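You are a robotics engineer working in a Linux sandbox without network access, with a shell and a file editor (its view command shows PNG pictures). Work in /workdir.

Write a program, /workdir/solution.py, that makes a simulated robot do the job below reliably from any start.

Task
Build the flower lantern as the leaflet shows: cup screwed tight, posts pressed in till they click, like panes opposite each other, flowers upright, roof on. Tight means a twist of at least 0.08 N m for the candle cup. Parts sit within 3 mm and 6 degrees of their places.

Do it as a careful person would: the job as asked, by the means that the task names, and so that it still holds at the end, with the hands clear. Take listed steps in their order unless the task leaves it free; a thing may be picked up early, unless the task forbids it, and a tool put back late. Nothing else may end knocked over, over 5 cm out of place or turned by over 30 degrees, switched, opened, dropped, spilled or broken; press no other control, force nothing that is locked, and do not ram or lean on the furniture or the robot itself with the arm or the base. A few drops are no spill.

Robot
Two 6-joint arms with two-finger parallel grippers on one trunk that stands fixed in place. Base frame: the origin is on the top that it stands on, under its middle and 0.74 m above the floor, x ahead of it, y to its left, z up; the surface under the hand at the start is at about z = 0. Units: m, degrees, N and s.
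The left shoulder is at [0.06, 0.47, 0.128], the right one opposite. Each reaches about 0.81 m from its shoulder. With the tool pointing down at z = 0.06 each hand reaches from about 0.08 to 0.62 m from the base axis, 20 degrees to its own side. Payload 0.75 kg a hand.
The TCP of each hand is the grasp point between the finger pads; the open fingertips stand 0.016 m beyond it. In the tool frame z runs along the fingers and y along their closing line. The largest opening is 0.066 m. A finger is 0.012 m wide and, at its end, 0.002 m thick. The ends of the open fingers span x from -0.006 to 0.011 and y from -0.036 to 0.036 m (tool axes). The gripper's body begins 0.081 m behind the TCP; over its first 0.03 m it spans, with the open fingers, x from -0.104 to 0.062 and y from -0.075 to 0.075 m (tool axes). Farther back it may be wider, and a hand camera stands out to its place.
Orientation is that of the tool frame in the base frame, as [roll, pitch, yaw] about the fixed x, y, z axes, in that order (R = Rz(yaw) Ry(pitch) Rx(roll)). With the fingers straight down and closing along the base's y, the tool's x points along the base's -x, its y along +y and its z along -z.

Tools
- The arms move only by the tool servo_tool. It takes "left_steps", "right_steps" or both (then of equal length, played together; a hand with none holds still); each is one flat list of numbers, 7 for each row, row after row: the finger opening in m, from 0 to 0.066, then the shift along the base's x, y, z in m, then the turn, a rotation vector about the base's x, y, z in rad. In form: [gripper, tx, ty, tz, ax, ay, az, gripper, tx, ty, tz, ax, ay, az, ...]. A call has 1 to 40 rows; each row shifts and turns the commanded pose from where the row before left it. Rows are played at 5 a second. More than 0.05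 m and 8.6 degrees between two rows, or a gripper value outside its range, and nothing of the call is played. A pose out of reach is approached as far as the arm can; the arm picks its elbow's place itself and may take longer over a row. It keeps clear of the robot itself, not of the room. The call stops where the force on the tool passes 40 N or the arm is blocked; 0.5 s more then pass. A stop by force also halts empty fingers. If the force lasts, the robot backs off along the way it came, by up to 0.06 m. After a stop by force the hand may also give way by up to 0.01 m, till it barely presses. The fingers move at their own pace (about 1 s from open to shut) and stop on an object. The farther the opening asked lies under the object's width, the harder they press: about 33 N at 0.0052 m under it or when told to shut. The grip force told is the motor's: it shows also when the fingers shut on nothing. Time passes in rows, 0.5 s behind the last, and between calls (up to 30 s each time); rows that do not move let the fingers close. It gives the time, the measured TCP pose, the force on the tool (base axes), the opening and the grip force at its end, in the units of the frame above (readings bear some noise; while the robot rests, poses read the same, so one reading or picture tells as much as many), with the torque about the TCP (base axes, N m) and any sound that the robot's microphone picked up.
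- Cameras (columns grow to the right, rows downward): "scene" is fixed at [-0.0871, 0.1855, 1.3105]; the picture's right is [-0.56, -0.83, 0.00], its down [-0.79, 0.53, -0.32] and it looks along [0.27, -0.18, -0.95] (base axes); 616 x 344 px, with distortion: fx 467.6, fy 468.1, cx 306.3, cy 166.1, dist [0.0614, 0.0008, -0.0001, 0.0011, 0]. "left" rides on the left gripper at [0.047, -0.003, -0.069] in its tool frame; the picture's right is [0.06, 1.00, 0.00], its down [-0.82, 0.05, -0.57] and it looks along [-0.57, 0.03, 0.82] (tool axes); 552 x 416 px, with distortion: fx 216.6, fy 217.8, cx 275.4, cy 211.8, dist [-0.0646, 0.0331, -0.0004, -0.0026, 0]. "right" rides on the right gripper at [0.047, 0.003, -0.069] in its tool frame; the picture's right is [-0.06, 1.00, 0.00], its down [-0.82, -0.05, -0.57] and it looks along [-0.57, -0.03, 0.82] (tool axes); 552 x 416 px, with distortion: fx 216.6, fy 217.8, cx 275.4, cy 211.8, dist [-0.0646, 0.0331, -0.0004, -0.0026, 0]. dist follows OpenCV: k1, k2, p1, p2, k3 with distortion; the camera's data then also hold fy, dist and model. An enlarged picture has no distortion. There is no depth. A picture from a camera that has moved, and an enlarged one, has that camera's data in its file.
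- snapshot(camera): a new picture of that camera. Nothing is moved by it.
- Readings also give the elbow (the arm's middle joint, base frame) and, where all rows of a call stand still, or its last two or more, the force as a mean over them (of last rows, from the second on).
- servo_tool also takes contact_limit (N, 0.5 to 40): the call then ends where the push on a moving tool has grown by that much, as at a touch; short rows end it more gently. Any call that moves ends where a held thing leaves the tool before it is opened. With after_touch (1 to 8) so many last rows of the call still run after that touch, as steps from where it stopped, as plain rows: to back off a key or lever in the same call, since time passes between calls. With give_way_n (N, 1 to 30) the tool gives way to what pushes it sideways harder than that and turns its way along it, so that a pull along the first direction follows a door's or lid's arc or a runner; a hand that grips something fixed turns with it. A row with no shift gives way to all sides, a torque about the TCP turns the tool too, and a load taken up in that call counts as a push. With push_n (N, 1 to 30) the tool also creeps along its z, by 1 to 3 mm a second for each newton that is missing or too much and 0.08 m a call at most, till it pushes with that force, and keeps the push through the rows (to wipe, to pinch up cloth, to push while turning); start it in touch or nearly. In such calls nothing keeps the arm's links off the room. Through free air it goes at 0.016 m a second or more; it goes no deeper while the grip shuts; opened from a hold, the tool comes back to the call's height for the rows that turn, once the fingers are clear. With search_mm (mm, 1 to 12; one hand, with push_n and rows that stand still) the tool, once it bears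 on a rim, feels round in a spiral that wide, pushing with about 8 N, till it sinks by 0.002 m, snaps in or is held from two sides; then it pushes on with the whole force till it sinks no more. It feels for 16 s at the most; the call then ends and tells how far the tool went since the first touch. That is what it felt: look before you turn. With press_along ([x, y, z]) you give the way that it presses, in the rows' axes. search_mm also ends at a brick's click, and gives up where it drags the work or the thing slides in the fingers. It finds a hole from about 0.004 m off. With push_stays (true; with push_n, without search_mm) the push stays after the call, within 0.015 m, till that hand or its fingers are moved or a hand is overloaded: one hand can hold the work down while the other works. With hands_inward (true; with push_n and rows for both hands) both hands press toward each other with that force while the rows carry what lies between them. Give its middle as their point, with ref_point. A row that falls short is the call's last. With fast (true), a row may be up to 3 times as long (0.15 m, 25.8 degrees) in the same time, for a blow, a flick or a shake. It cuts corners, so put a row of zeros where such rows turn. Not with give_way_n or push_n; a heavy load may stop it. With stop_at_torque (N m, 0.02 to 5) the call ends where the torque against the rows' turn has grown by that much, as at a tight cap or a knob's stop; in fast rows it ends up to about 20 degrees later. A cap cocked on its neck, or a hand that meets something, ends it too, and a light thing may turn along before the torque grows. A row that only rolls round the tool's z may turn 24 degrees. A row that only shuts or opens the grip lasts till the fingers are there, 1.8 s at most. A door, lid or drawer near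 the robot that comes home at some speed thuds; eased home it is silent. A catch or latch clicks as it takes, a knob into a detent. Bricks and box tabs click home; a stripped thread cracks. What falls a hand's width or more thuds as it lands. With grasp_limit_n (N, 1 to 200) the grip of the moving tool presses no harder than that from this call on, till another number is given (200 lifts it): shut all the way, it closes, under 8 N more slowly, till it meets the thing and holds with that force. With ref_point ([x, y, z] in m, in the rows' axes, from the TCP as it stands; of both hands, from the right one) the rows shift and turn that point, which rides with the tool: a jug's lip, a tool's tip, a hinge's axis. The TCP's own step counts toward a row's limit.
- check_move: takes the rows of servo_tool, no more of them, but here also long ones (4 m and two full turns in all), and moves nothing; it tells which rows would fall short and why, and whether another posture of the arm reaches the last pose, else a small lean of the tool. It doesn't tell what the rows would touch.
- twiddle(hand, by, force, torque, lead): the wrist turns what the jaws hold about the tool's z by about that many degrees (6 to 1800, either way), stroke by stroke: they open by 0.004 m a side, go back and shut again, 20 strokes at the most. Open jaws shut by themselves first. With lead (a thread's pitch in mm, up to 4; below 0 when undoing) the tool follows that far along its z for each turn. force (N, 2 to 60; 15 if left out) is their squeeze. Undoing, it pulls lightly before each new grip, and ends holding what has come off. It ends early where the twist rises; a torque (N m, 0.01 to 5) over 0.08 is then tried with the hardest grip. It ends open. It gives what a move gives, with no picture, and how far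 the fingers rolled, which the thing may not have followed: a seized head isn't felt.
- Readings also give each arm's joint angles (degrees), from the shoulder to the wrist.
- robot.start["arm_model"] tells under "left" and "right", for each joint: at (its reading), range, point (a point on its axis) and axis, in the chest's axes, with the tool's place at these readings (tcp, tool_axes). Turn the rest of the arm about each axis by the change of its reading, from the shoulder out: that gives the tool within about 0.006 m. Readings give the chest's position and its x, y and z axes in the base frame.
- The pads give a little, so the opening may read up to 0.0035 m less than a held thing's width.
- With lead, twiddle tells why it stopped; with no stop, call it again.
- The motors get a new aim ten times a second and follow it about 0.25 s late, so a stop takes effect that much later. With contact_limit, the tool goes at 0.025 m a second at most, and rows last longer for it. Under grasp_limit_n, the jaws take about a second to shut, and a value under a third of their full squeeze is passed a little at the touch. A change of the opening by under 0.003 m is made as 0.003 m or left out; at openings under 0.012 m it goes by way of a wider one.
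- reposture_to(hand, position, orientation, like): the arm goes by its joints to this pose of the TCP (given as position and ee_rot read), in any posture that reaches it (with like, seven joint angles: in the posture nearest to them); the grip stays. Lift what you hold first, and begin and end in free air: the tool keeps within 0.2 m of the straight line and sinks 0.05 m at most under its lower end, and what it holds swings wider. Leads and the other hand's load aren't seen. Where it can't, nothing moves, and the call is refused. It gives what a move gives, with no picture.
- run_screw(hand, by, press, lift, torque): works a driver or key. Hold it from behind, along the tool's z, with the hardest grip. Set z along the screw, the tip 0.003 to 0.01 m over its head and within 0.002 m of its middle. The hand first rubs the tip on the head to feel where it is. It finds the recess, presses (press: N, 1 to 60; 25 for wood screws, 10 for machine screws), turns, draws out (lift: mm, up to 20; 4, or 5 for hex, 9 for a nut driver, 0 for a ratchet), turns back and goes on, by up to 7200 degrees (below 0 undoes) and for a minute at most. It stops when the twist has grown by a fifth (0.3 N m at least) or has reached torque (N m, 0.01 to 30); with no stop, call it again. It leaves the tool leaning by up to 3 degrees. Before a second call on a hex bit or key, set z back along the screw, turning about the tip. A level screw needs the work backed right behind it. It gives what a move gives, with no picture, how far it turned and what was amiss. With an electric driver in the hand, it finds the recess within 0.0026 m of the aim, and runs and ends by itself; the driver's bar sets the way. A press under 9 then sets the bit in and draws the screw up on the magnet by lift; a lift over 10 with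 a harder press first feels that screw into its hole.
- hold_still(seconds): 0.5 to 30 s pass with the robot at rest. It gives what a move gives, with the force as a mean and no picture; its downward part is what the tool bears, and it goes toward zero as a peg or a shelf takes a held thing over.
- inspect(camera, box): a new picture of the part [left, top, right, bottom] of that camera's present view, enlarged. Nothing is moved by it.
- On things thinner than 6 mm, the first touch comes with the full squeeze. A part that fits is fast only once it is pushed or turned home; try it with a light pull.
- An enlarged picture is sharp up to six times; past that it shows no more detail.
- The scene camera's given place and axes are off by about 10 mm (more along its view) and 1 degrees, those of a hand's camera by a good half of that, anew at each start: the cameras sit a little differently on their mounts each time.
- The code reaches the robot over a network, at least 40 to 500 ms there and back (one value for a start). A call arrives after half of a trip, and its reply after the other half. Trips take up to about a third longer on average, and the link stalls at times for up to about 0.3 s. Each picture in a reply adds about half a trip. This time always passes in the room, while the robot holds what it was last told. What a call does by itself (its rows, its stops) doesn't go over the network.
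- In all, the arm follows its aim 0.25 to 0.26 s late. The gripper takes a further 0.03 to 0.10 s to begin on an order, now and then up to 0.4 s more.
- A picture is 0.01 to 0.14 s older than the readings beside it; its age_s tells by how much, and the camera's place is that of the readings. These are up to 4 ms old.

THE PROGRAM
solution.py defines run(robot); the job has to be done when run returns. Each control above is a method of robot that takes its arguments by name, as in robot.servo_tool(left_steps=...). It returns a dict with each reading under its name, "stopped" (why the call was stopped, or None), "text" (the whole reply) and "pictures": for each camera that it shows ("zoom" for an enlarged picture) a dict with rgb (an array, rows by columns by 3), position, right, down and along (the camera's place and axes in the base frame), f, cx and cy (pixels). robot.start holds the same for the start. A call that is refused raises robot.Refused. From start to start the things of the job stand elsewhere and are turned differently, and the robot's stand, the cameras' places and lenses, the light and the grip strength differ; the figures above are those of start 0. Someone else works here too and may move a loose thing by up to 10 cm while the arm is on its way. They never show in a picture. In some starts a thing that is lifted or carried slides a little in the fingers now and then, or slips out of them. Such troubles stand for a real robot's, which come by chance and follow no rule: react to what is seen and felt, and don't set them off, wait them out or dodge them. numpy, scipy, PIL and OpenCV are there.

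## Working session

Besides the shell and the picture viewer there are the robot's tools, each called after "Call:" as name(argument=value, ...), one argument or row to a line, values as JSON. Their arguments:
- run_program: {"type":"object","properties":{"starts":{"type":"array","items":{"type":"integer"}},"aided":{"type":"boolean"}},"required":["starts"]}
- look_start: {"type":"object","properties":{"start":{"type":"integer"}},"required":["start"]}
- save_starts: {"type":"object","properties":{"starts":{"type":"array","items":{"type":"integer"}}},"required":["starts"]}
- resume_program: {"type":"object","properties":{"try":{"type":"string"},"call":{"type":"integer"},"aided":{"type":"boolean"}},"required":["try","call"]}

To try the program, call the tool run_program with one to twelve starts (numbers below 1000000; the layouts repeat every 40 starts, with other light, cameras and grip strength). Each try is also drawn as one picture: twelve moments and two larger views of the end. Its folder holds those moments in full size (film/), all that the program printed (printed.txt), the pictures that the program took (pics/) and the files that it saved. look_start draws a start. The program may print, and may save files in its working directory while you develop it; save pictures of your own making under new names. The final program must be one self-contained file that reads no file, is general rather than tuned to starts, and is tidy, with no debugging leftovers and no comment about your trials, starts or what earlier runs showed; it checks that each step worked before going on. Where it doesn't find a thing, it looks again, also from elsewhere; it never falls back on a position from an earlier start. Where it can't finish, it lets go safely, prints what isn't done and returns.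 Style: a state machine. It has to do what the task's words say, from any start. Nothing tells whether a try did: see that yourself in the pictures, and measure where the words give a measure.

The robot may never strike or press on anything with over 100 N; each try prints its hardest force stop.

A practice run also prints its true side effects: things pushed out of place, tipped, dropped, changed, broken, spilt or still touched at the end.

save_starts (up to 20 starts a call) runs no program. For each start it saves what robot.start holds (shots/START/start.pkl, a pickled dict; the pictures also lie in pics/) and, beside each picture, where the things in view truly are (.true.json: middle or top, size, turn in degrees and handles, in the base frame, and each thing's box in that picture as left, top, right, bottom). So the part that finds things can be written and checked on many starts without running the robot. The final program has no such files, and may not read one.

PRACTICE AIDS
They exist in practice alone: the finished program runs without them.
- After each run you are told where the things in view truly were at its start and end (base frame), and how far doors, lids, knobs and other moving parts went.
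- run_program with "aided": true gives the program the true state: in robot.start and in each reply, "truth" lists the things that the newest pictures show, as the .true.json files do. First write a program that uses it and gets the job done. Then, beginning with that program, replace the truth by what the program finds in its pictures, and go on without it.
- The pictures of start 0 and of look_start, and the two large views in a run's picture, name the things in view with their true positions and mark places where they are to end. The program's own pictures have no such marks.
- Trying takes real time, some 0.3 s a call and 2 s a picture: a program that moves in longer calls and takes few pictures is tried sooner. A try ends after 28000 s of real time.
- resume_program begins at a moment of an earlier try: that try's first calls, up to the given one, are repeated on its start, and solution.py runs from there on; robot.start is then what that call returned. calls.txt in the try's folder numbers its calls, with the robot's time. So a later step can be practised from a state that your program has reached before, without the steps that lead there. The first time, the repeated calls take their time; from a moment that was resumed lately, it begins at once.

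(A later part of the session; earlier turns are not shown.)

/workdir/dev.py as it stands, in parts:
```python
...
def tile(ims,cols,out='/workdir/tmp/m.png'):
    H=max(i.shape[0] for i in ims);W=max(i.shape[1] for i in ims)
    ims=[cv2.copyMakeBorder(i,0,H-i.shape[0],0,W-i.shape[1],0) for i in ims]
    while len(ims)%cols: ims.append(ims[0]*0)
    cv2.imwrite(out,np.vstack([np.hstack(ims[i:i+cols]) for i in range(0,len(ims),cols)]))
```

```bash
cd /workdir; cat src/c_shapes.py src/d_things.py src/e_vision.py dev.py
```

```text
# ---------------------------------------------------------------- shapes

# How a material differs from what lies round it, in (lightness, redness, yellowness).
ANY = (0.0, 0.0, 0.0)
DARK = (-1.0, 0.0, 0.0)
SLATE = (-0.7, 0.0, -0.7)
WALNUT = (-0.35, 0.93, 0.0)
BRASS = (0.0, 0.25, 0.97)
BEECH = (0.0, 0.8, 0.6)
PAPER = (0.8, 0.0, -0.6)
FELT = (-0.3, -0.85, -0.45)


class Shape:
    """Points on the edges of a rigid thing, and the solids with which it hides other things."""

    def __init__(self):
        self.parts = []      # point, tangent, the two faces' normals, tint, crease weight, step, rank
        self.boxes = []      # centre, half sizes
        self.rods = []       # first end, second end, radius
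        self.outlines = []   # rods whose outline is an edge, with their tint
        self._table = None

    def _add(self, points, tangents, first, second, tint, crease, step):
        n = len(points)
        rank = np.abs(np.arange(n) - n // 2)
        self.parts.append(np.column_stack([
            points, *(np.broadcast_to(np.array(v, float), (n, 3)) for v in (tangents, first, second, tint)),
            np.full(n, crease), np.full(n, step), rank]))

    def edge(self, a, b, first, second, tint=ANY, crease=0.5):
        """A straight edge between two faces.  A negative crease weight marks the rim of a dark hole."""
        a, b = np.array(a, float), np.array(b, float)
        length = norm(b - a)
        n = max(1, int(length / MM - 0.537))
        at = (np.arange(n) - (n - 1) / 2) * MM + length / 2
        self._add(a + at[:, None] * unit(b - a), unit(b - a), first, second, tint, crease, MM)

    def ring(self, centre, axis, radius, tint=ANY, crease=0.5, hole=False):
        """The rim of a rod's end, or of a round hole, in a face that looks along the axis."""
        n = max(16, int(2 * np.pi * radius / MM))
        u = unit(np.cross(axis, EX if abs(axis[0]) < 0.9 else EY))
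        a = np.arange(n)[:, None] * 2 * np.pi / n
        out = np.cos(a) * u + np.sin(a) * np.cross(axis, u)
        self._add(centre + radius * out, np.cross(axis, out), axis, -out if hole else out, tint, crease,
                  2 * np.pi * radius / n)

    def box(self, centre, size, tint=ANY, crease=0.5, edges=True, solid=True, skip=()):
        """A box; no edges are made on the faces in skip, given as (axis, sign)."""
        centre, half = np.array(centre, float), np.array(size, float) / 2
        if solid:
            self.boxes.append((centre, half))
        for k, si, sj in itertools.product(range(3), (-1, 1), (-1, 1)) if edges else ():
            i, j = (k + 1) % 3, (k + 2) % 3
            if (i, si) not in skip and (j, sj) not in skip:
                first, second, along = si * np.eye(3)[i], sj * np.eye(3)[j], np.eye(3)[k] * half
                middle = centre + (first + second) * half
                self.edge(middle - along, middle + along, first, second, tint, crease)

    def square_hole(self, centre, size, tint=DARK, crease=-1.0):
        for inward in (EX, EY, -EX, -EY):
            middle, along = centre - inward * size / 2, np.cross(EZ, inward) * size / 2
            self.edge(middle - along, middle + along, EZ, inward, tint, crease)

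    def rod(self, a, b, radius, tint=ANY, ends=(True, True), crease=0.5, solid=True):
        a, b = np.array(a, float), np.array(b, float)
        if solid:
            self.rods.append((a, b, radius))
        self.outlines.append((a, b, radius, tint))
        for end, other, wanted in ((a, b, ends[0]), (b, a, ends[1])):
            if wanted:
                self.ring(end, unit(end - other), radius, tint, crease)

    def samples(self, eye, focal, gap):
        """The edge points that face an eye, about gap pixels apart.

        Gives points, tangents, the side on which the tint lies, tints and weights.
        """
        if self._table is None:
            self._table = np.vstack(self.parts) if self.parts else np.zeros((0, 18))
        table = self._table
        for a, b, radius, tint in self.outlines:
            axis = unit(b - a)
            across = (eye - a) - axis * ((eye - a) @ axis)
            if norm(across) > radius * 1.05:
                cosine = radius / norm(across)
                for side in (-1, 1):
                    out = unit(across) * cosine + side * np.cross(axis, unit(across)) * np.sqrt(1 - cosine ** 2)
                    line = Shape()
                    line.edge(a + out * radius, b + out * radius, unit(across), unit(out - unit(across)), tint)
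                    table = np.vstack([table, line.parts[0]])
        ray = eye - table[:, :3]
        distance = np.linalg.norm(ray, axis=1)
        ray /= distance[:, None]
        first, second = (ray * table[:, 6:9]).sum(1) > 0, (ray * table[:, 9:12]).sum(1) > 0
        pixels = table[:, 16] * focal / distance * np.linalg.norm(np.cross(table[:, 3:6], ray), axis=1)
        stride = np.maximum(1, np.round(gap / (pixels + 1e-3)))
        hole = table[:, 15] < 0
        weight = np.where(hole, first * -table[:, 15], np.where(first & second, table[:, 15], 1.0 * (first | second)))
        keep = (weight > 0) & (table[:, 17] % stride == 0)
        inward = np.where(hole[:, None], table[:, 9:12], -np.where(first[:, None], table[:, 9:12], table[:, 6:9]))
        tint = table[:, 12:15] * (hole | (first != second))[:, None]
        return table[keep, :3], table[keep, 3:6], inward[keep], tint[keep], weight[keep]

    def hides(self, eye, points, grow=-0.3 * MM):
        """Which points lie behind this shape's solids; all in its own frame."""
        hidden = np.zeros(len(points), bool)
        ray = points - eye
        ray = np.where(np.abs(ray) < 1e-9, 1e-9, ray)
        for centre, half in self.boxes:
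            a, b = (centre - half - grow - eye) / ray, (centre + half + grow - eye) / ray
            enter, leave = np.minimum(a, b).max(1), np.maximum(a, b).min(1)
            hidden |= (enter < leave) & (enter < 1) & (leave > 0)
        for a, b, radius in self.rods:
            axis = unit(b - a)
            height, rise = (eye - a) @ axis, ray @ axis
            rise = np.where(np.abs(rise) < 1e-9, 1e-9, rise)
            off, run = (eye - a) - height * axis, ray - rise[:, None] * axis
            qa, qb = (run ** 2).sum(1) + 1e-15, run @ off
            square = qb ** 2 - qa * (off @ off - (radius + grow) ** 2)
            root = np.sqrt(np.maximum(square, 0))
            low, high = (-grow - height) / rise, (norm(b - a) + grow - height) / rise
            enter = np.maximum((-qb - root) / qa, np.minimum(low, high))
            leave = np.minimum((-qb + root) / qa, np.maximum(low, high))
            hidden |= (square > 0) & (enter < leave) & (enter < 1) & (leave > 0)
        return hidden


# ---------------------------------------------------------------- the things of the job
# The board's frame lies on the table under the plinth's middle: x away from the robot, y to its left.

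BOARD_TOP = 11 * MM
BOARD_SIZE = np.array([280, 680]) * MM
PLINTH_TOP = 29 * MM
PLINTH_SIDE = 130 * MM
PITCH = 48 * MM            # from the lantern's middle to a post, along x and along y
CORNERS = [(1, -1), (-1, -1), (1, 1), (-1, 1)]
RACK_PLACES = [np.array([x, 305]) * MM for x in (-85, -25, 35, 95)]
STAND_PLACES = [np.array(p) * MM for p in ((60, -155), (-60, -155), (60, -280), (-60, -280))]


def mm(*values):
    return np.array(values, float) * MM


def plinth_shape(hole=10.6):
    shape = Shape()
    shape.box(mm(0, 0, 20), mm(130, 130, 18), SLATE, crease=0.3)
    for x, y in CORNERS:
        shape.square_hole(np.array([x * PITCH, y * PITCH, PLINTH_TOP]), hole * MM, crease=-1.5)
    return shape


def board_shape():
    shape = Shape()
    for out, reach, half in ((EX, 140, 340), (-EX, 140, 340), (EY, 340, 140), (-EY, 340, 140)):
        middle, along = out * reach * MM + EZ * BOARD_TOP, np.cross(EZ, out) * half * MM
        shape.edge(middle - along, middle + along, EZ, -out, FELT, crease=-0.5)
    return shape


def finger_points(side, gap):
    """Corners of a finger in the tool's frame: those of its blade and those of its root."""
    blade = mm((8.8, 0, 14.7), (-1.1, 0, 14.7), (8.8, 1.4, 14.7), (-1.1, 1.4, 14.7), (17, 4, -27), (17, 20, -27),
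               (-30, 8, -66), (-30, 36, -66), (5, 8, -66), (5, 36, -66))
    arc = np.radians([-30, 0, 30, 60, 90, 130, 180])
    root = mm(*[(14 + 17 * np.sin(a), y, -46 + 17 * np.cos(a)) for a in arc for y in (3, 42)])
    return [(points + (0, gap / 2, 0)) * (1, side, 1) for points in (blade, root)]


def finger_shape(gap):
    """The straight parts of the fingers' outline, as the hand's own camera sees them."""
    shape = Shape()
    for side in (-1, 1):
        near, far, outer = finger_points(side, gap)[0][:3]
        for a, b, inward in ((outer, outer + mm(6.26, side * 14.33, -32), (-1, -side * 0.3, -0.6)),
                             (near, far, (0, side, -0.3)),
                             (far, far + mm(-19.82, side * 5.48, -55), (0.3, side, 0))):
            shape.edge(a, b, (0.57, 0, -0.82), unit(inward), DARK, crease=-1.0)
    return shape


# ---------------------------------------------------------------- pictures and edge fitting

class Body:
    """Something with a pose, and a covariance (in its own axes) that tells how well that is known."""

    def __init__(self, shape, T, cov=None):
        self.shape, self.T, self.cov = shape, T, cov


class View:
    """A picture, taken by the camera body eye."""

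    def __init__(self, picture, eye):
        self.rgb, self.eye = picture['rgb'], eye
        self.focal = np.array([picture['f'], picture.get('fy', picture['f'])])
        self.centre = np.array([picture['cx'], picture['cy']])
        self.lens = np.array(picture.get('dist', np.zeros(5)), float)
        self.height, self.width = self.rgb.shape[:2]
        self.blocked = np.zeros((self.height, self.width), np.uint8)
        mix = np.array([[0.3, 0.5, 0.2], [1.0, -1.0, 0.0], [0.35, 0.35, -0.7]], np.float32)
        self.colour = cv2.GaussianBlur(self.rgb.astype(np.float32) @ mix.T, (0, 0), 0.6)

    def pixels(self, points):
        """Where points given in the camera's frame lie in the picture."""
        depth = np.maximum(points[:, 2], 1e-4)
        x, y = points[:, 0] / depth, points[:, 1] / depth
        k1, k2, p1, p2, k3 = self.lens
        r2 = np.minimum(x * x + y * y, 9.0)
        gain = 1 + r2 * (k1 + r2 * (k2 + r2 * k3))
        return np.column_stack([x * gain + 2 * p1 * x * y + p2 * (r2 + 2 * x * x),
                                y * gain + p1 * (r2 + 2 * y * y) + 2 * p2 * x * y]) * self.focal + self.centre

    def project(self, points):
        return self.pixels(apply(inv(self.eye.T), np.reshape(points, (-1, 3))))

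    def rays(self, pixels):
        """The directions, in the base frame, in which pixels look."""
        matrix = np.array([[self.focal[0], 0, self.centre[0]], [0, self.focal[1], self.centre[1]], [0, 0, 1]])
        flat = cv2.undistortPoints(np.array(pixels, float).reshape(-1, 1, 2), matrix, self.lens).reshape(-1, 2)
        return unit(np.column_stack([flat, np.ones(len(flat))])) @ self.eye.T[:3, :3].T

    def on_level(self, pixels, z):
        """The points at height z that pixels show."""
        rays, origin = self.rays(pixels), self.eye.T[:3, 3]
        return origin + rays * ((z - origin[2]) / np.minimum(rays[:, 2], -1e-3))[:, None]

    def clear(self, pixels, border=3):
        """Which pixels lie in the picture and are not behind a finger."""
        u, v = np.clip(np.round(pixels), -1, 1e4).astype(int).T
        inside = (u >= border) & (v >= border) & (u < self.width - border) & (v < self.height - border)
        return inside & (self.blocked[v * inside, u * inside] == 0)

    def block(self, points, margin):
        """Marks the convex outline of points, given in the camera's frame, as not to be used."""
        points = points[points[:, 2] > 4 * MM]
        if len(points) >= 3:
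            flat = points[:, :2] / points[:, 2:]
            corners = flat[cv2.convexHull(flat.astype(np.float32), returnPoints=False).ravel()]
            rim = np.vstack([np.linspace(a, b, 12, endpoint=False) for a, b in zip(corners, np.roll(corners, -1, 0))])
            outline = np.clip(self.pixels(np.column_stack([rim, np.ones(len(rim))])), -2e4, 2e4)
            outline = np.round(outline).astype(np.int32)
            cv2.fillPoly(self.blocked, [outline], 1)
            cv2.polylines(self.blocked, [outline], True, 1, max(1, int(2 * margin)))

    def read(self, pixels, image=None):
        pixels = pixels.astype(np.float32)
        return cv2.remap(self.colour if image is None else image, pixels[..., 0], pixels[..., 1], cv2.INTER_LINEAR,
                         borderMode=cv2.BORDER_REPLICATE)


class Match:
    """A body's edge points in one view, each with the picture's edges that could belong to it."""

    PEAKS = 5

    def __init__(self, view, body, hiders, gap=4.0):
        self.view, self.body = view, body
        to_camera = inv(view.eye.T) @ body.T
        eye = inv(to_camera)[:3, 3]
        points, tangents, inward, tint, weight = body.shape.samples(eye, view.focal[0], gap)
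        seen = apply(to_camera, points)
        keep = (seen[:, 2] > 15 * MM) & view.clear(view.pixels(seen))
        for other in {id(b): b for b in (body, *hiders)}.values():
            to_other = inv(other.T) @ body.T
            keep[keep] = ~other.shape.hides(apply(to_other, eye), apply(to_other, points[keep]))
        self.points, self.tint, self.weight, seen = points[keep], tint[keep], weight[keep], seen[keep]
        self.at = view.pixels(seen)
        along = unit(view.pixels(seen + 1e-5 * tangents[keep] @ to_camera[:3, :3].T) - self.at)
        self.normal = along[:, ::-1] * (1, -1)
        side = view.pixels(seen + 1e-5 * inward[keep] @ to_camera[:3, :3].T) - self.at
        self.normal *= np.where((self.normal * side).sum(1) < 0, -1, 1)[:, None]
        self.offsets = self.strength = None

    def linear(self):
        """How far each point has moved across its edge, and how that changes with the body's and the eye's pose."""
        to_camera = inv(self.view.eye.T) @ self.body.T
        seen = apply(to_camera, self.points)
        at = self.view.pixels(seen)
        slope = np.column_stack([((self.view.pixels(seen + 1e-6 * e) - at) * self.normal).sum(1) * 1e6
                                 for e in np.eye(3)])
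        own = slope @ to_camera[:3, :3]
        return (((at - self.at) * self.normal).sum(1), np.hstack([own, np.cross(self.points, own)]),
                -np.hstack([slope, np.cross(seen, slope)]))

    def search(self, reach):
        """Finds the strongest changes of colour within reach pixels across each edge point."""
        n, far = len(self.at), int(np.ceil(reach.max())) + 2
        steps = np.arange(-far, far + 1.0)
        line = self.at[:, None] + steps[None, :, None] * self.normal[:, None]
        along = self.normal[:, None, ::-1] * (1.2, -1.2)
        profile = (self.view.read(line) + self.view.read(line + along) + self.view.read(line - along)) / 3
        change = np.gradient(profile, axis=1) / (0.35 + profile[..., :1] / 200)
        size = np.linalg.norm(change, axis=2) + 1e-6
        agree = (change * self.tint[:, None]).sum(2) / size
        usable = self.view.clear(line.reshape(-1, 2), 1).reshape(n, -1) & (np.abs(steps) <= reach[:, None])
        left, middle, right = size[:, :-2], size[:, 1:-1], size[:, 2:]
        peak = (middle > left) & (middle >= right) & usable[:, 1:-1]
        fraction = 0.5 * (left - right) / np.minimum(left - 2 * middle + right, -1e-6)
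        favour = np.where(self.tint.any(1)[:, None], np.clip(0.6 + 1.2 * agree[:, 1:-1], 0.1, 1), 0.8)
        strength = peak * favour * middle ** 2 / (middle ** 2 + 25) * (0.6 + 0.4 * middle / (middle + 20))
        best = np.argsort(-strength, axis=1)[:, :self.PEAKS]
        self.strength = np.take_along_axis(strength, best, 1)
        self.offsets = np.take_along_axis(steps[1:-1] + np.clip(fraction, -0.5, 0.5), best, 1)


class Fit:
    """Moves the free bodies (cameras among them) till their edges lie on those of the pictures.

    pairs lists (view, body).  Afterwards support[body] is the share of a body's edge points that found an edge.
    """

    NOISE = 1.0      # pixels, for one edge point
    STRAY = 0.08     # strength of "no edge here"

    def __init__(self, pairs, free, hiders=(), rounds=2, tries=1200):
        self.pairs, self.free, self.hiders = pairs, list(free), hiders
        self.prior = [body.T.copy() for body in self.free]
        size = 6 * len(self.free)
        self.cov = np.zeros((size, size))
        for k, body in enumerate(self.free):
            self.cov[6 * k:6 * k + 6, 6 * k:6 * k + 6] = body.cov + 1e-12 * np.eye(6)
        self.stiffness = np.linalg.inv(self.cov)
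        self.information = np.zeros((size, size))
        self.support, self.count, self.matches = {}, {}, []
        for k in range(rounds + 1):
            if not self._match(wide=k == 0):
                break
            if k == 0:
                self._move(self._explore(tries))
            else:
                for width in (1.5, 0.7) if k == 1 else (0.7,):
                    self._linearise()
                    self._move(self._settle(np.zeros(size), [width] * 3))
        self._report()

    def _match(self, wide):
        matches = [Match(view, body, self.hiders, 6.0 if wide else 4.0) for view, body in self.pairs]
        self.matches = [m for m in matches if len(m.at)]
        if not self.matches:
            return False
        self._linearise()
        doubt = np.sqrt(((self.slopes @ self.cov) * self.slopes).sum(1))
        self.doubt = float(np.median(doubt))
        reach = np.clip(3 * doubt + 3, 4, 70) if wide else np.clip(3 * doubt + 3, 4, 6)
        for match, part in zip(self.matches, np.split(reach, np.cumsum([len(m.at) for m in self.matches])[:-1])):
            match.search(part)
        self.offsets = np.vstack([m.offsets for m in self.matches])
        self.strength = np.vstack([m.strength for m in self.matches])
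        self.weight = np.concatenate([m.weight for m in self.matches])
        return True

    def _linearise(self):
        gone, rows = [], []
        for match in self.matches:
            distance, by_body, by_eye = match.linear()
            row = np.zeros((len(distance), 6 * len(self.free)))
            for k, body in enumerate(self.free):
                row[:, 6 * k:6 * k + 6] += (body is match.body) * by_body + (body is match.view.eye) * by_eye
            gone.append(distance)
            rows.append(row)
        self.gone, self.slopes = np.concatenate(gone), np.vstack(rows)
        self.drift = np.concatenate([as_six(inv(T) @ body.T) for T, body in zip(self.prior, self.free)])

    def _likeness(self, step, width):
        miss = self.offsets - (self.gone + self.slopes @ step)[:, None]
        return self.strength * np.exp(-0.5 * (miss / width) ** 2), miss

    def _score(self, step, width):
        like = self._likeness(step, width)[0].max(1)
        off = self.drift + step
        return self.weight @ np.log1p(like / self.STRAY) / 4 - 0.5 * off @ self.stiffness @ off

    def _settle(self, step, widths):
        for width in widths:
            like, miss = self._likeness(step, width)
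            total = like.sum(1)
            weight = self.weight * total / (total + self.STRAY) / max(self.NOISE, width) ** 2
            pull = (like * miss).sum(1) / (total + 1e-12)
            self.information = self.slopes.T @ (self.slopes * weight[:, None])
            step = step + np.linalg.solve(self.information + self.stiffness,
                                          self.slopes.T @ (weight * pull) - self.stiffness @ (self.drift + step))
        return step

    def _explore(self, tries):
        """Tries many poses drawn from the prior, settles the best of them and keeps the winner."""
        size = len(self.drift)
        first = float(np.clip(self.doubt / 3, 1.2, 6.0))
        grid = np.arange(-80.0, 81.0)
        table = (self.strength[..., None] * np.exp(-0.5 * ((self.offsets[..., None] - grid) / first) ** 2)).max(1)
        table = (np.log1p(table / self.STRAY) * self.weight[:, None]).astype(np.float32)
        draws = np.random.default_rng(0).normal(size=(tries, size)) * 1.2
        steps = draws @ np.linalg.cholesky(self.cov).T
        index = np.clip(np.round(steps @ self.slopes.T + 80), 0, 160).astype(int)
        scores = table[np.arange(len(table)), index].sum(1) / 4 - 0.25 * (draws ** 2).sum(1)
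        widths = np.repeat(np.geomspace(first, 1.0, 4), 2)
        seeds = [np.zeros(size), *steps[np.argsort(-scores)[:8]]]
        return max((self._settle(seed, widths) for seed in seeds), key=lambda step: self._score(step, 1.0))

    def _move(self, step):
        for k, body in enumerate(self.free):
            body.T = body.T @ nudge(step[6 * k:6 * k + 6])

    def _report(self):
        self.posterior = np.linalg.inv(self.information + self.stiffness)
        for _, body in self.pairs:
            self.support[body], self.count[body] = 0.0, 0.0
        if self.matches:
            self._linearise()
            like = self._likeness(np.zeros(len(self.drift)), 1.0)[0].max(1)
            found = np.split(like > 0.2, np.cumsum([len(m.at) for m in self.matches])[:-1])
            for match, hits in zip(self.matches, found):
                match.found = hits
                self.support[match.body] += match.weight @ hits
                self.count[match.body] += match.weight.sum()
        for body in self.support:
            self.support[body] /= max(self.count[body], 1.0)

    def covariance(self, body):
        k = 6 * self.free.index(body)
        return self.posterior[k:k + 6, k:k + 6]

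import glob,pickle,json
for f in sorted(glob.glob('/workdir/src/*.py')): exec(compile(open(f).read(),f,'exec'))
np.set_printoptions(precision=3,suppress=True,linewidth=200)
def readpose(r,h): return pose(Rotation.from_euler('xyz',r[h+'_ee_rot'],degrees=True).as_matrix(),r[h+'_position'])
def campose(p):
    R=np.column_stack([p['right'],p['down'],p['along']]); u,_,v=np.linalg.svd(R)
    return pose(u@v,p['position'])
def draw(view,fit=None,bodies=(),hiders=(),sc=2,crop=None,gamma=0.7,mask=False):
    im=((view.rgb[:,:,::-1]/255.)**gamma*255).astype(np.uint8)
    if mask: im[view.blocked>0]=im[view.blocked>0]//2+np.array([60,0,0],np.uint8)
    im=cv2.resize(im,None,fx=sc,fy=sc,interpolation=cv2.INTER_CUBIC)
    def dot(p,c): cv2.circle(im,(int(((p[0]+.5)*sc-.5)*16),int(((p[1]+.5)*sc-.5)*16)),14,c,-1,cv2.LINE_AA,4)
    for b in bodies:
        for p in Match(view,b,hiders).at: dot(p,(255,255,0))
    if fit is not None:
        for m in fit.matches:
            if m.view is view:
                for p,f in zip(view.project(apply(m.body.T,m.points)),m.found): dot(p,(0,255,0) if f else (0,0,255))
    if crop is not None: im=im[int(crop[1]*sc):int(crop[3]*sc),int(crop[0]*sc):int(crop[2]*sc)]
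    return im
def tile(ims,cols,out='/workdir/tmp/m.png'):
    H=max(i.shape[0] for i in ims);W=max(i.shape[1] for i in ims)
    ims=[cv2.copyMakeBorder(i,0,H-i.shape[0],0,W-i.shape[1],0) for i in ims]
    while len(ims)%cols: ims.append(ims[0]*0)
    cv2.imwrite(out,np.vstack([np.hstack(ims[i:i+cols]) for i in range(0,len(ims),cols)]))
```

```bash
cd /workdir; sed -n 190,248p exp/base2.py; cat tmp/kin1.py; cat tmp/fing2.py; diff <(cat exp/base2.py) solution.py | head -120
```

```text
                   155 * DEG - q[2], 130 * DEG - abs(q[0])) / DEG

import pickle
Ro=Rotation
np.set_printoptions(precision=4,suppress=True,linewidth=200)
DOWN=np.diag([-1.,1,-1])
def rz(d): return Ro.from_euler('z',d,degrees=True).as_matrix()
def ry(d): return Ro.from_euler('y',d,degrees=True).as_matrix()
def rx(d): return Ro.from_euler('x',d,degrees=True).as_matrix()
class X:
    def __init__(s,robot):
        s.r=robot; s.last=robot.start; s.g={'left':0.066,'right':0.066}; s.log=[]; s.moves=[]
        s.cmd={h:s.pose(h) for h in s.g}
        for h in s.g:
            if s.last[h+'_grasp_force']>3: s.g[h]=0
            else: s.g[h]=min(0.066,s.last[h+'_finger_gap'])
    def pose(s,h):
        return np.array(s.last[h+'_position']),Ro.from_euler('xyz',s.last[h+'_ee_rot'],degrees=True).as_matrix()
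    def call(s,name,**k):
        r=getattr(s.r,name)(**k)
        if 'time' in r and 'left_position' in r:
            s.last=r
            s.moves.append(dict(name=name,k=k,cmd=dict(s.cmd),read={k:v for k,v in r.items() if k not in('pictures','truth')}))
        return r
    def rows(s,h,rows,**k):
        p,R=s.cmd[h]
        for r in np.reshape(rows,(-1,7)):
            p=p+r[1:4]; R=Ro.from_rotvec(r[4:]).as_matrix()@R
        s.cmd[h]=(p,R)
        r=s.call('servo_tool',**{h+'_steps':[float(x) for x in np.ravel(rows)]},**k)
        if r['stopped']: s.cmd[h]=s.pose(h)
        return r
    def step(s,h,d,rv=(0,0,0),g=None,n=None,v=0.03,tail=0,**k):
        if g is not None: s.g[h]=g
        d=np.array(d,float); rv=np.array(rv,float)
        if n is None: n=int(max(1,np.ceil(np.linalg.norm(d)/v),np.ceil(np.linalg.norm(rv)/0.12)))
        return s.rows(h,[s.g[h],*(d/n),*(rv/n)]*n+[s.g[h],0,0,0,0,0,0]*tail,**k)
    def go(s,h,p,R,g=None,**k):
        p0,R0=s.cmd[h]
        r=s.step(h,np.array(p)-p0,Ro.from_matrix(R@R0.T).as_rotvec(),g,**k)
        pass
        return r
    def err(s,h,tag):
        p1,R1=s.pose(h); p,R=s.cmd[h]; r=s.last
        print(tag,h,np.round(p,3),'err mm',np.round((p1-p)*1000,1),'deg',np.round(np.degrees(Ro.from_matrix(R1@R.T).as_rotvec()),1),r['stopped'],'F',r[h+'_ft_force'])
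    def show(s,h,tag=''):
        r=s.last
        print(tag,'t',r['time'],'p',r[h+'_position'],'rot',r[h+'_ee_rot'],'F',r[h+'_ft_force'],'T',r[h+'_torque'],'gap',r[h+'_finger_gap'],r[h+'_grasp_force'],'stop',r['stopped'],[k for k in r if k not in s.r.start and 'allow' not in k and 'mean' not in k])
    def pic(s,cam,box=None,tag=''):
        r=s.call('snapshot',camera=cam) if box is None else s.call('inspect',camera=cam,box=[int(b) for b in box])
        p=list(r['pictures'].values())[0]
        s.log.append(dict(pic=p,cam=cam,box=box,tag=tag,read={k:v for k,v in s.last.items() if k not in('pictures','truth')},truth=r.get('truth'),nmove=len(s.moves)))
        return p
    def save(s): pickle.dump(dict(log=s.log,moves=s.moves,start=s.r.start),open('log.pkl','wb'))
    def look(s,h,target,dist,az,el,roll=0,**k):
        R=rz(az)@ry(el-55.2)@DOWN@rz(roll)
        along=R@np.array([-0.57,0,0.82])
        c=np.array(target)-dist*along
        return s.go(h,c-R@np.array([0.047,0,-0.069]),R,**k)
import sys,time; sys.path.insert(0,'/workdir')
from dev import *
def mount(D,h):
    L=[l for l in D['log'] if l['tag'].startswith('finger') and l['cam']==h][:6]
    Ns=[as_six(inv(readpose(l['read'],h))@campose(l['pic'])) for l in D['log'] if l['cam']==h]
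    N=nudge(np.mean(Ns,0)); print('N sd',np.std(Ns,0)*1000,np.mean(Ns,0)*1000)
    eye=Body(None,N.copy(),spread(5*MM,0.6))
    Fit([(View(l['pic'],eye),Body(finger_shape(l['read'][h+'_finger_gap']),np.eye(4))) for l in L],[eye],tries=3000)
    return N,eye.T
def mask(v,M,gap):
    for s in(-1,1):
        for P in finger_points(s,gap): v.block(apply(inv(M),P),3*v.focal[0]/216)
out=[];ims=[]
for s in(3,12,25):
    D=pickle.load(open(f'runs/006_start{s}/log.pkl','rb'))
    t=[t for t in D['start']['truth'] if 'plinth' in t['name']][0]
    W=shift(*t['centre'][:2])@turn(EZ,t['yaw']+90)
    pl,bd=Body(plinth_shape(),W),Body(board_shape(),W)
    for h in('left','right'):
        N,M=mount(D,h)
        if s==25:
            for l in [l for l in D['log'] if l['tag']=='finger' and l['cam']==h][::2 if h=='left' else 3]:
                v=View(l['pic'],Body(None,M));mask(v,M,l['read'][h+'_finger_gap']);ims.append(draw(v,sc=1,mask=True))
        for l in D['log']:
            if l['tag']!='kin' or l['cam']!=h: continue
            tool=campose(l['pic'])@inv(N)
            eye=Body(None,tool@M,spread(7*MM,2.5));v=View(l['pic'],eye);mask(v,M,0.066)
            t0=time.time();f=Fit([(v,pl),(v,bd)],[eye],[pl],tries=4000);dt=time.time()-t0
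            true=eye.T@inv(M)
            e=np.r_[(true[:3,3]-tool[:3,3])*1000,rotvec(true@inv(tool))/DEG]
            if s==12 and len(out)%3==0: print(s,h,e,round(f.support[pl],2),round(f.support[bd],2),np.sqrt(np.diag(f.covariance(eye)))*[1e3,1e3,1e3,57,57,57],round(dt,2))
            out.append(dict(s=s,h=h,tool=tool,true=true,eye=eye.T,M=M,sup=(f.support[pl],f.support[bd]),cov=f.covariance(eye),l=l,W=W))
            if len(out)%16==1 and len(ims)<12: ims.append(draw(v,f,sc=1))
print(np.sort([o['sup'][0] for o in out])[::6])
pickle.dump(out,open('tmp/kin.pkl','wb'));tile(ims,3)
import sys; sys.path.insert(0,'/workdir')
from dev import *
from scipy.optimize import least_squares
def edges(p,gap):
    xn,xf,z,t,ex,ey,fx,fy=p
    out=[]
    for s in(1,-1):
        A=np.array([xn,s*(gap/2+t),z]);B=np.array([xn,s*gap/2,z]);C=np.array([xf,s*gap/2,z])
        out+=[(A,A+np.array([ex,s*ey,-1])*0.032),(B,C),(C,C+np.array([fx,s*fy,-1])*0.055)]
    return out
def shape(p,gap):
    sh=Shape()
    for i,(a,b) in enumerate(edges(p,gap)):
        s=1 if i<3 else -1
        inward=[np.array([-1,-s*0.3,-0.6]),np.array([0,s,-0.3]),np.array([0.3,s,0])][i%3]
        sh.edge(a,b,[0.57,0,-0.82],unit(inward),DARK,-1)
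    return sh
p=np.array([0.005,-0.0044,0.016,0.0015,0.09,0.64,-0.41,0.1])
sets=[]
for s in range(40):
    st=pickle.load(open(f'shots/{s}/start.pkl','rb'))
    for h in('left','right'):
        N=inv(readpose(st,h))@campose(st['pictures'][h]); sets.append((h,N,[(st['pictures'][h],0.066)]))
for s in(3,12,25):
    D=pickle.load(open(f'runs/006_start{s}/log.pkl','rb'))
    for h in('left','right'):
        L=[l for l in D['log'] if l['tag'].startswith('finger') and l['cam']==h][:6]
        sets.append((h,inv(readpose(L[0]['read'],h))@campose(L[0]['pic']),[(l['pic'],l['read'][h+'_finger_gap']) for l in L]))
eyes=[Body(None,N.copy(),spread(5*MM,1.0)) for h,N,_ in sets]
for it in range(4):
    data=[];fits=[]
    for (h,N,pics),eye in zip(sets,eyes):
        eye.T=N.copy()
        pairs=[(View(pc,eye),Body(shape(p,g),np.eye(4))) for pc,g in pics]
        f=Fit(pairs,[eye],tries=3000); fits.append(f)
        dd=[]
        for m,(pc,g) in zip(f.matches,pics):
            gone=m.linear()[0];miss=m.offsets-gone[:,None];like=m.strength*np.exp(-.5*(miss/1.5)**2);k=like.argmax(1);ok=like.max(1)>0.3
            uv=m.at+m.normal*m.offsets[np.arange(len(k)),k][:,None]
            E=edges(p,g);d=[np.linalg.norm(np.cross(m.points-a,unit(b-a)),axis=1) for a,b in E];idx=np.argmin(d,0)
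            rays=m.view.rays(uv[ok])@eye.T[:3,:3]
            dd.append((g,idx[ok],rays,m.view.focal[0]))
        data.append(dd)
    sup=np.array([np.mean(list(f.support.values())) for f in fits]); good=[i for i in range(len(sets)) if sup[i]>0.75]
    print('support',np.sort(sup)[:8],len(good))
    def res_one(p,i,d):
        T=sets[i][1]@nudge(d);r=[d[:3]/0.004,d[3:]/(0.7*DEG)]
        for g,idx,rays,fo in data[i]:
            E=edges(p,g);n=np.array([unit(np.cross(a-T[:3,3],b-T[:3,3])) for a,b in E])@T[:3,:3]
            r.append((n[idx]*rays).sum(1)*fo/1.0)
        return np.concatenate(r)
    ds={i:as_six(inv(sets[i][1])@eyes[i].T) for i in good}
    for gn in range(3):
        H=np.zeros((8,8));b=np.zeros(8);keep={}
        for i in good:
            r=res_one(p,i,ds[i]);Jp=np.array([(res_one(p+1e-6*e,i,ds[i])-r)/1e-6 for e in np.eye(8)]).T;Jd=np.array([(res_one(p,i,ds[i]+1e-6*e)-r)/1e-6 for e in np.eye(6)]).T
            Ai=np.linalg.inv(Jd.T@Jd);B=Jp.T@Jd;H+=Jp.T@Jp-B@Ai@B.T;b+=Jp.T@r-B@Ai@Jd.T@r;keep[i]=(Ai,B,Jd.T@r,r)
        dp=-np.linalg.solve(H,b);p=p+dp
        for i in good: ds[i]-=keep[i][0]@(keep[i][2]+keep[i][1].T@dp)
    print(np.round(p,5).tolist(),'sd',np.round(np.sqrt(np.diag(np.linalg.inv(H))),4).tolist(),'rms',np.sqrt(np.mean(np.concatenate([keep[i][3][6:] for i in good])**2)))
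for h in('left','right'):
    X=np.array([np.r_[sets[i][1][:3,:3]@ds[i][:3]*1000,ds[i][3:]/DEG] for i in good if sets[i][0]==h]);print(h,X.mean(0),X.std(0),np.abs(X).max(0))
print(np.array([np.r_[sets[i][1][:3,:3]@ds[i][:3]*1000,ds[i][3:]/DEG] for i in (6,7,24,25,50,51,80,81,82,83,84,85)]))
tile([draw(fits[i].matches[k].view,fits[i],sc=1.2) for i,k in((np.argmin(sup),0),(np.argsort(sup)[1],0),(82,0),(82,1),(83,4),(84,5))],3)
248a249,282
> def run(robot):
>     x=X(robot)
>     T={}
>     for t in robot.start['truth']: T.setdefault(t['name'],t)
>     pl=np.array(T['lantern plinth']['centre'])*[1,1,0]
>     K={h:Kinematics(robot.start,h) for h in x.g}
>     for h,sg in(('left',1),('right',-1)):
>         x.cmd[h]=(x.cmd[h][0],DOWN)
>         x.go(h,[0.22,0.32*sg,0.3],DOWN)
>     def see(h,tag,target,d,az,el,zoom):
>         R=rz(az)@ry(el+12-55.2)@DOWN
>         v=rz(az)@np.array([np.cos(el*DEG),0,-np.sin(el*DEG)])
>         R=rz(az)@ry(el-12-55.2)@DOWN
>         p=np.array(target)-d*v-R@np.array([0.047,0,-0.069])
>         up=p.copy(); up[2]=max(p[2],0.23)
>         if min(K[h].slack(K[h].inverse(pose(R,q))) for q in(p,up))<2: print('skip',tag,az,el); return
>         p0,R0=x.cmd[h]; x.go(h,[p0[0],p0[1],max(p0[2],0.23)],R0); x.go(h,up,R); x.go(h,p,R,tail=6)
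>         x.pic(h,tag=tag); w,hh=276/zoom,208/zoom
>         x.pic(h,[275-w,160-hh,275+w,160+hh],tag=tag+'z')
>     h='left'
>     x.go(h,[0.16,0.15,0.2],rz(-60)@ry(30)@DOWN,tail=4); x.pic(h,tag='finger'); x.pic(h,[138,90,414,298],tag='fingerz')
>     for az,el in((-60,50),(-20,45),(-90,70),(10,65),(-45,35)): see(h,'plinth',pl+[0,0,0.03],0.22,az,el,1.8)
>     for az,el in((-90,60),(-10,45),(-50,40),(-20,70),(-80,45)): see(h,'roof',T['lantern roof']['centre'],0.26,az,el,2)
>     for az,el in((-90,60),(0,45),(-30,20),(-20,70)): see(h,'cup',T['candle cup']['centre'],0.2 if el>30 else 0.25,az,el,4)
>     for az,el in((-90,60),(-60,45),(-120,60)): see(h,'candle',T['beeswax candle']['centre'],0.22,az,el,3)
>     for az,el in((-90,35),(-50,40),(30,40),(60,35),(90,50)): see(h,'post',pl+[-0.055,0.305,0.08],0.24,az,el,1.7)
>     for az,el in((-60,30),(-20,50)): see(h,'posttop',pl+[-0.085,0.305,0.14],0.14,az,el,5)
>     x.go(h,[0.22,0.32,0.3],DOWN)
>     h='right'
>     x.go(h,[0.16,-0.15,0.2],rz(60)@ry(30)@DOWN,tail=4); x.pic(h,tag='finger'); x.pic(h,[138,90,414,298],tag='fingerz')
>     for az,el in((90,45),(50,40),(20,45),(120,40),(0,60),(-20,50)): see(h,'pane',pl+[-0.06,-0.28,0.05],0.24,az,el,2)
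>     for az,el in((90,40),(60,40)): see(h,'stand',pl+[-0.06,-0.315,0.02],0.18,az,el,5)
>     for az,el in((60,50),(20,45),(90,70)): see(h,'plinth',pl+[0,0,0.03],0.24,az,el,1.8)
>     x.save()
```

```bash
cd /workdir; ls runs/008_start25 runs/008_start25/pics | head -100; cat shots/25/pics/000_left.true.json | head -c 3000; python -c "
import pickle
d=pickle.load(open('runs/008_start25/log.pkl','rb'))
print(d.keys())
for i,l in enumerate(d['log']): print(i,{k:(v if isinstance(v,(str,int,float)) else type(v).__name__) for k,v in l.items()})
" | head -20
```

```text
runs/008_start25:
calls.txt
film
film.png
log.pkl
pics
printed.txt
solution.py

runs/008_start25/pics:
000_left.json
000_left.png
000_right.json
000_right.png
000_scene.json
000_scene.png
005_left.json
005_left.png
006_zoom.json
006_zoom.png
011_left.json
011_left.png
012_zoom.json
012_zoom.png
017_left.json
017_left.png
018_zoom.json
018_zoom.png
023_left.json
023_left.png
024_zoom.json
024_zoom.png
029_left.json
029_left.png
030_zoom.json
030_zoom.png
035_left.json
035_left.png
036_zoom.json
036_zoom.png
041_left.json
041_left.png
042_zoom.json
042_zoom.png
047_left.json
047_left.png
048_zoom.json
048_zoom.png
053_left.json
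053_left.png
054_zoom.json
054_zoom.png
059_left.json
059_left.png
060_zoom.json
060_zoom.png
065_left.json
065_left.png
066_zoom.json
066_zoom.png
071_left.json
071_left.png
072_zoom.json
072_zoom.png
077_left.json
077_left.png
079_zoom.json
079_zoom.png
084_left.json
084_left.png
085_zoom.json
085_zoom.png
090_left.json
090_left.png
091_zoom.json
091_zoom.png
096_left.json
096_left.png
097_zoom.json
097_zoom.png
102_left.json
102_left.png
103_zoom.json
103_zoom.png
107_left.json
107_left.png
108_zoom.json
108_zoom.png
114_left.json
114_left.png
115_zoom.json
115_zoom.png
119_left.json
119_left.png
120_zoom.json
120_zoom.png
125_left.json
125_left.png
126_zoom.json
126_zoom.png
{"time_s": 0.0, "things": [{"name": "lantern plinth", "centre": [0.313, -0.1, 0.025], "size": [0.13, 0.13, 0.028], "yaw": -90.0, "tilt": 0, "foot_top_z": [0.011, 0.039], "box": [4, -17, 202, 138]}, {"name": "beeswax candle", "centre": [0.126, 0.004, 0.032], "size": [0.038, 0.038, 0.064], "yaw": -155.0, "tilt": 0, "foot_top_z": [0.0, 0.064]}, {"name": "lavender pane", "centre": [0.373, -0.255, 0.067], "size": [0.087, 0.003, 0.112], "yaw": -90.0, "tilt": 0, "foot_top_z": [0.011, 0.123], "box": [-15, 118, 52, 139]}, {"name": "heather pane", "centre": [0.373, -0.38, 0.067], "size": [0.087, 0.003, 0.112], "yaw": -90.0, "tilt": 0, "foot_top_z": [0.011, 0.123]}, {"name": "heather pane", "centre": [0.253, -0.255, 0.067], "size": [0.087, 0.003, 0.112], "yaw": -90.0, "tilt": 0, "foot_top_z": [0.011, 0.123]}, {"name": "lavender pane", "centre": [0.253, -0.38, 0.067], "size": [0.087, 0.003, 0.112], "yaw": -90.0, "tilt": 0, "foot_top_z": [0.011, 0.123]}, {"name": "lantern roof", "centre": [0.368, 0.08, 0.04], "size": [0.13, 0.13, 0.058], "yaw": -90.0, "tilt": 0, "foot_top_z": [0.011, 0.069], "box": [238, 64,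 364, 184]}, {"name": "candle cup", "centre": [0.258, 0.007, 0.024], "size": [0.046, 0.046, 0.026], "yaw": -95.0, "tilt": 0, "foot_top_z": [0.011, 0.037], "box": [197, -1, 252, 36]}, {"name": "grooved post", "centre": [0.228, 0.205, 0.081], "size": [0.016, 0.016, 0.139], "yaw": -90.0, "tilt": 0, "foot_top_z": [0.011, 0.15]}, {"name": "grooved post", "centre": [0.288, 0.205, 0.081], "size": [0.016, 0.016, 0.139], "yaw": -90.0, "tilt": 0, "foot_top_z": [0.011, 0.15], "box": [413, 25, 572, 74]}, {"name": "grooved post", "centre": [0.348, 0.205, 0.081], "size": [0.016, 0.016, 0.139], "yaw": -90.0, "tilt": 0, "foot_top_z": [0.011, 0.15], "box": [393, 114, 498, 169]}, {"name": "grooved post", "centre": [0.408, 0.205, 0.081], "size": [0.016, 0.016, 0.139], "yaw": -90.0, "tilt": 0, "foot_top_z": [0.011, 0.15], "box": [377, 164, 453, 221]}, {"name": "flower lantern work board", "centre": [0.313, -0.1, 0.014], "size": [0.68, 0.28, 0.027], "yaw": -90.0, "tilt": 0, "foot_top_z": [0.0, 0.027], "box": [-38, -25, 480, 196]}, {"name": "flower lantern leaflet", "centre": [0.569, -0.132, 0.133], "size": [0.42, 0.193, 0.265], "yaw": -91.0, "tilt": 0, "foot_top_z": [0.0, 0.265], "box": [-37, 186, 285, 448]}, {"name": "pink fluted bead", "centre": [0.383, 0.35, 0.023], "size": [0.056, 0.056, 0.024], "yaw": -90.0, "tilt": 0, "foot_top_z": [0.011, 0.035], "box": [469, 133, 533, 181]}, {"name": "purple square bead", "centre": [0.253, 0.35, 0.024], "size": [0.036, 0.036, 0.026], "yaw": -42.0, "tilt": 0, "foot_top_z": [0.011, 0.037], "box": [567, 10, 574, 27]}]}dict_keys(['log', 'moves', 'start'])
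0 {'pic': 'dict', 'cam': 'left', 'box': 'NoneType', 'tag': 'finger', 'read': 'dict', 'truth': 'list', 'nmove': 3}
1 {'pic': 'dict', 'cam': 'left', 'box': 'list', 'tag': 'fingerz', 'read': 'dict', 'truth': 'list', 'nmove': 3}
2 {'pic': 'dict', 'cam': 'left', 'box': 'NoneType', 'tag': 'plinth', 'read': 'dict', 'truth': 'list', 'nmove': 6}
3 {'pic': 'dict', 'cam': 'left', 'box': 'list', 'tag': 'plinthz', 'read': 'dict', 'truth': 'list', 'nmove': 6}
4 {'pic': 'dict', 'cam': 'left', 'box': 'NoneType', 'tag': 'plinth', 'read': 'dict', 'truth': 'list', 'nmove': 9}
5 {'pic': 'dict', 'cam': 'left', 'box': 'list', 'tag': 'plinthz', 'read': 'dict', 'truth': 'list', 'nmove': 9}
6 {'pic': 'dict', 'cam': 'left', 'box': 'NoneType', 'tag': 'plinth', 'read': 'dict', 'truth': 'list', 'nmove': 12}
7 {'pic': 'dict', 'cam': 'left', 'box': 'list', 'tag': 'plinthz', 'read': 'dict', 'truth': 'list', 'nmove': 12}
8 {'pic': 'dict', 'cam': 'left', 'box': 'NoneType', 'tag': 'roof', 'read': 'dict', 'truth': 'list', 'nmove': 15}
9 {'pic': 'dict', 'cam': 'left', 'box': 'list', 'tag': 'roofz', 'read': 'dict', 'truth': 'list', 'nmove': 15}
10 {'pic': 'dict', 'cam': 'left', 'box': 'NoneType', 'tag': 'roof', 'read': 'dict', 'truth': 'list', 'nmove': 18}
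11 {'pic': 'dict', 'cam': 'left', 'box': 'list', 'tag': 'roofz', 'read': 'dict', 'truth': 'list', 'nmove': 18}
12 {'pic': 'dict', 'cam': 'left', 'box': 'NoneType', 'tag': 'roof', 'read': 'dict', 'truth': 'list', 'nmove': 21}
13 {'pic': 'dict', 'cam': 'left', 'box': 'list', 'tag': 'roofz', 'read': 'dict', 'truth': 'list', 'nmove': 21}
14 {'pic': 'dict', 'cam': 'left', 'box': 'NoneType', 'tag': 'roof', 'read': 'dict', 'truth': 'list', 'nmove': 24}
15 {'pic': 'dict', 'cam': 'left', 'box': 'list', 'tag': 'roofz', 'read': 'dict', 'truth': 'list', 'nmove': 24}
16 {'pic': 'dict', 'cam': 'left', 'box': 'NoneType', 'tag': 'roof', 'read': 'dict', 'truth': 'list', 'nmove': 27}
17 {'pic': 'dict', 'cam': 'left', 'box': 'list', 'tag': 'roofz', 'read': 'dict', 'truth': 'list', 'nmove': 27}
18 {'pic': 'dict', 'cam': 'left', 'box': 'NoneType', 'tag': 'cup', 'read': 'dict', 'truth': 'list', 'nmove': 30}
```

```bash
cd /workdir; cat > tmp/v1.py <<'E'
import sys; sys.path.insert(0,'/workdir')
from dev import *
D=pickle.load(open('runs/008_start25/log.pkl','rb'))
print([(i,l['tag']) for i,l in enumerate(D['log']) if l['tag'].endswith('z')])
idx=[int(a) for a in sys.argv[2:]]
tile([D['log'][i]['pic']['rgb'][:,:,::-1] for i in idx],int(sys.argv[1]))
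E
python tmp/v1.py 3 3 9 13 19 23 27
```

```text
[(1, 'fingerz'), (3, 'plinthz'), (5, 'plinthz'), (7, 'plinthz'), (9, 'roofz'), (11, 'roofz'), (13, 'roofz'), (15, 'roofz'), (17, 'roofz'), (19, 'cupz'), (21, 'cupz'), (23, 'cupz'), (25, 'cupz'), (27, 'candlez'), (29, 'candlez'), (31, 'candlez'), (33, 'postz'), (35, 'postz'), (37, 'postz'), (39, 'postz'), (41, 'postz'), (43, 'posttopz'), (45, 'posttopz'), (47, 'fingerz'), (49, 'panez'), (51, 'panez'), (53, 'panez'), (55, 'panez'), (57, 'panez'), (59, 'panez'), (61, 'standz'), (63, 'standz'), (65, 'plinthz'), (67, 'plinthz'), (69, 'plinthz')]
```

View /workdir/tmp/m.png

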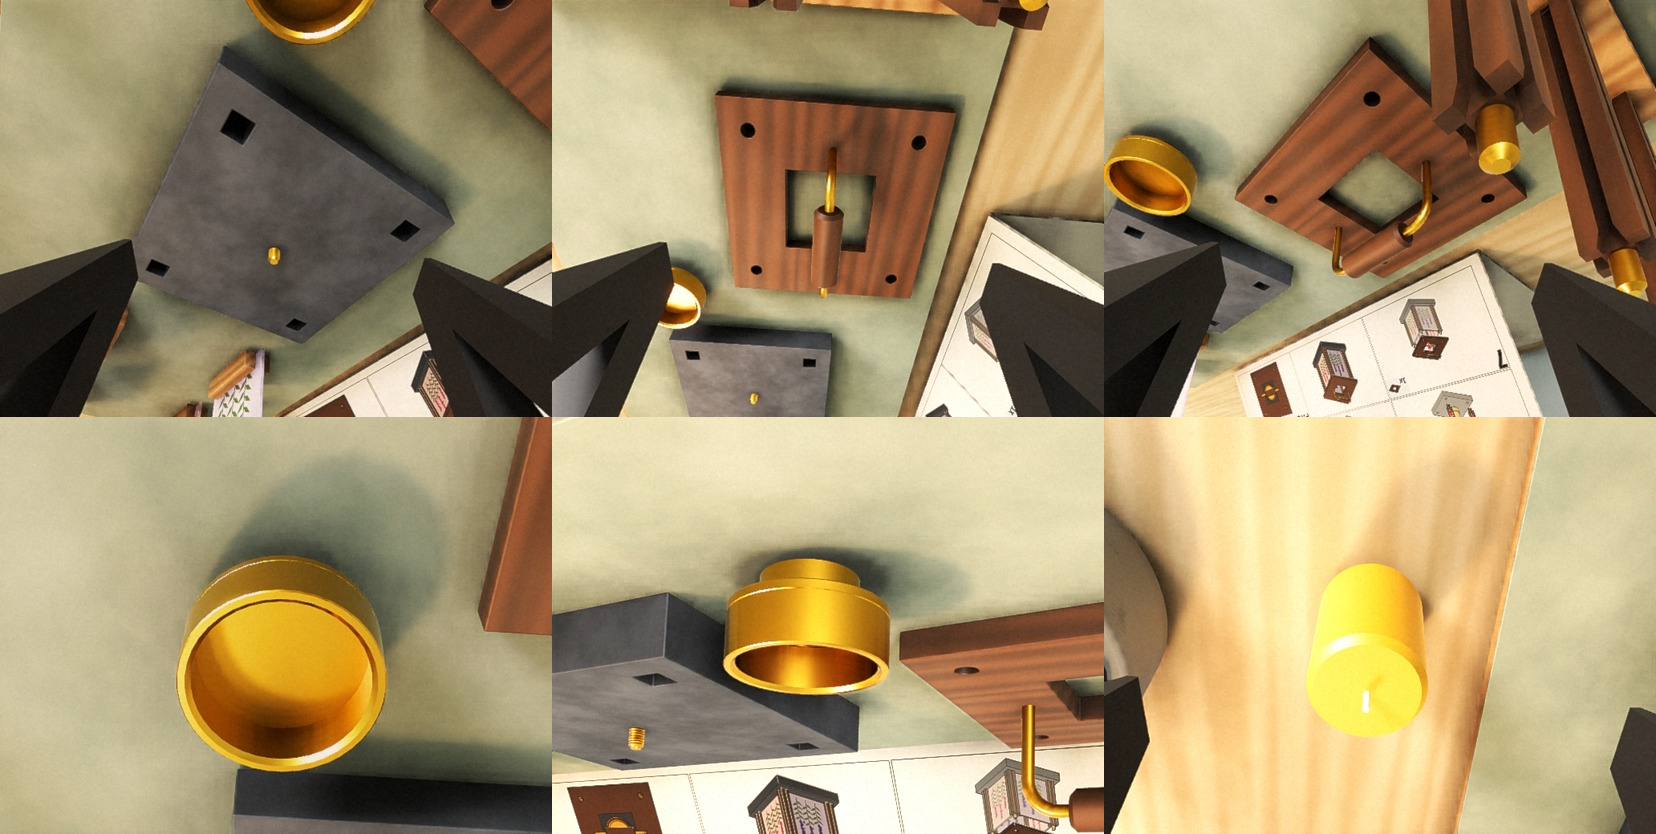

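```bash
cd /workdir; python tmp/v1.py 3 33 37 43 49 53 61
```

```text
[(1, 'fingerz'), (3, 'plinthz'), (5, 'plinthz'), (7, 'plinthz'), (9, 'roofz'), (11, 'roofz'), (13, 'roofz'), (15, 'roofz'), (17, 'roofz'), (19, 'cupz'), (21, 'cupz'), (23, 'cupz'), (25, 'cupz'), (27, 'candlez'), (29, 'candlez'), (31, 'candlez'), (33, 'postz'), (35, 'postz'), (37, 'postz'), (39, 'postz'), (41, 'postz'), (43, 'posttopz'), (45, 'posttopz'), (47, 'fingerz'), (49, 'panez'), (51, 'panez'), (53, 'panez'), (55, 'panez'), (57, 'panez'), (59, 'panez'), (61, 'standz'), (63, 'standz'), (65, 'plinthz'), (67, 'plinthz'), (69, 'plinthz')]
```

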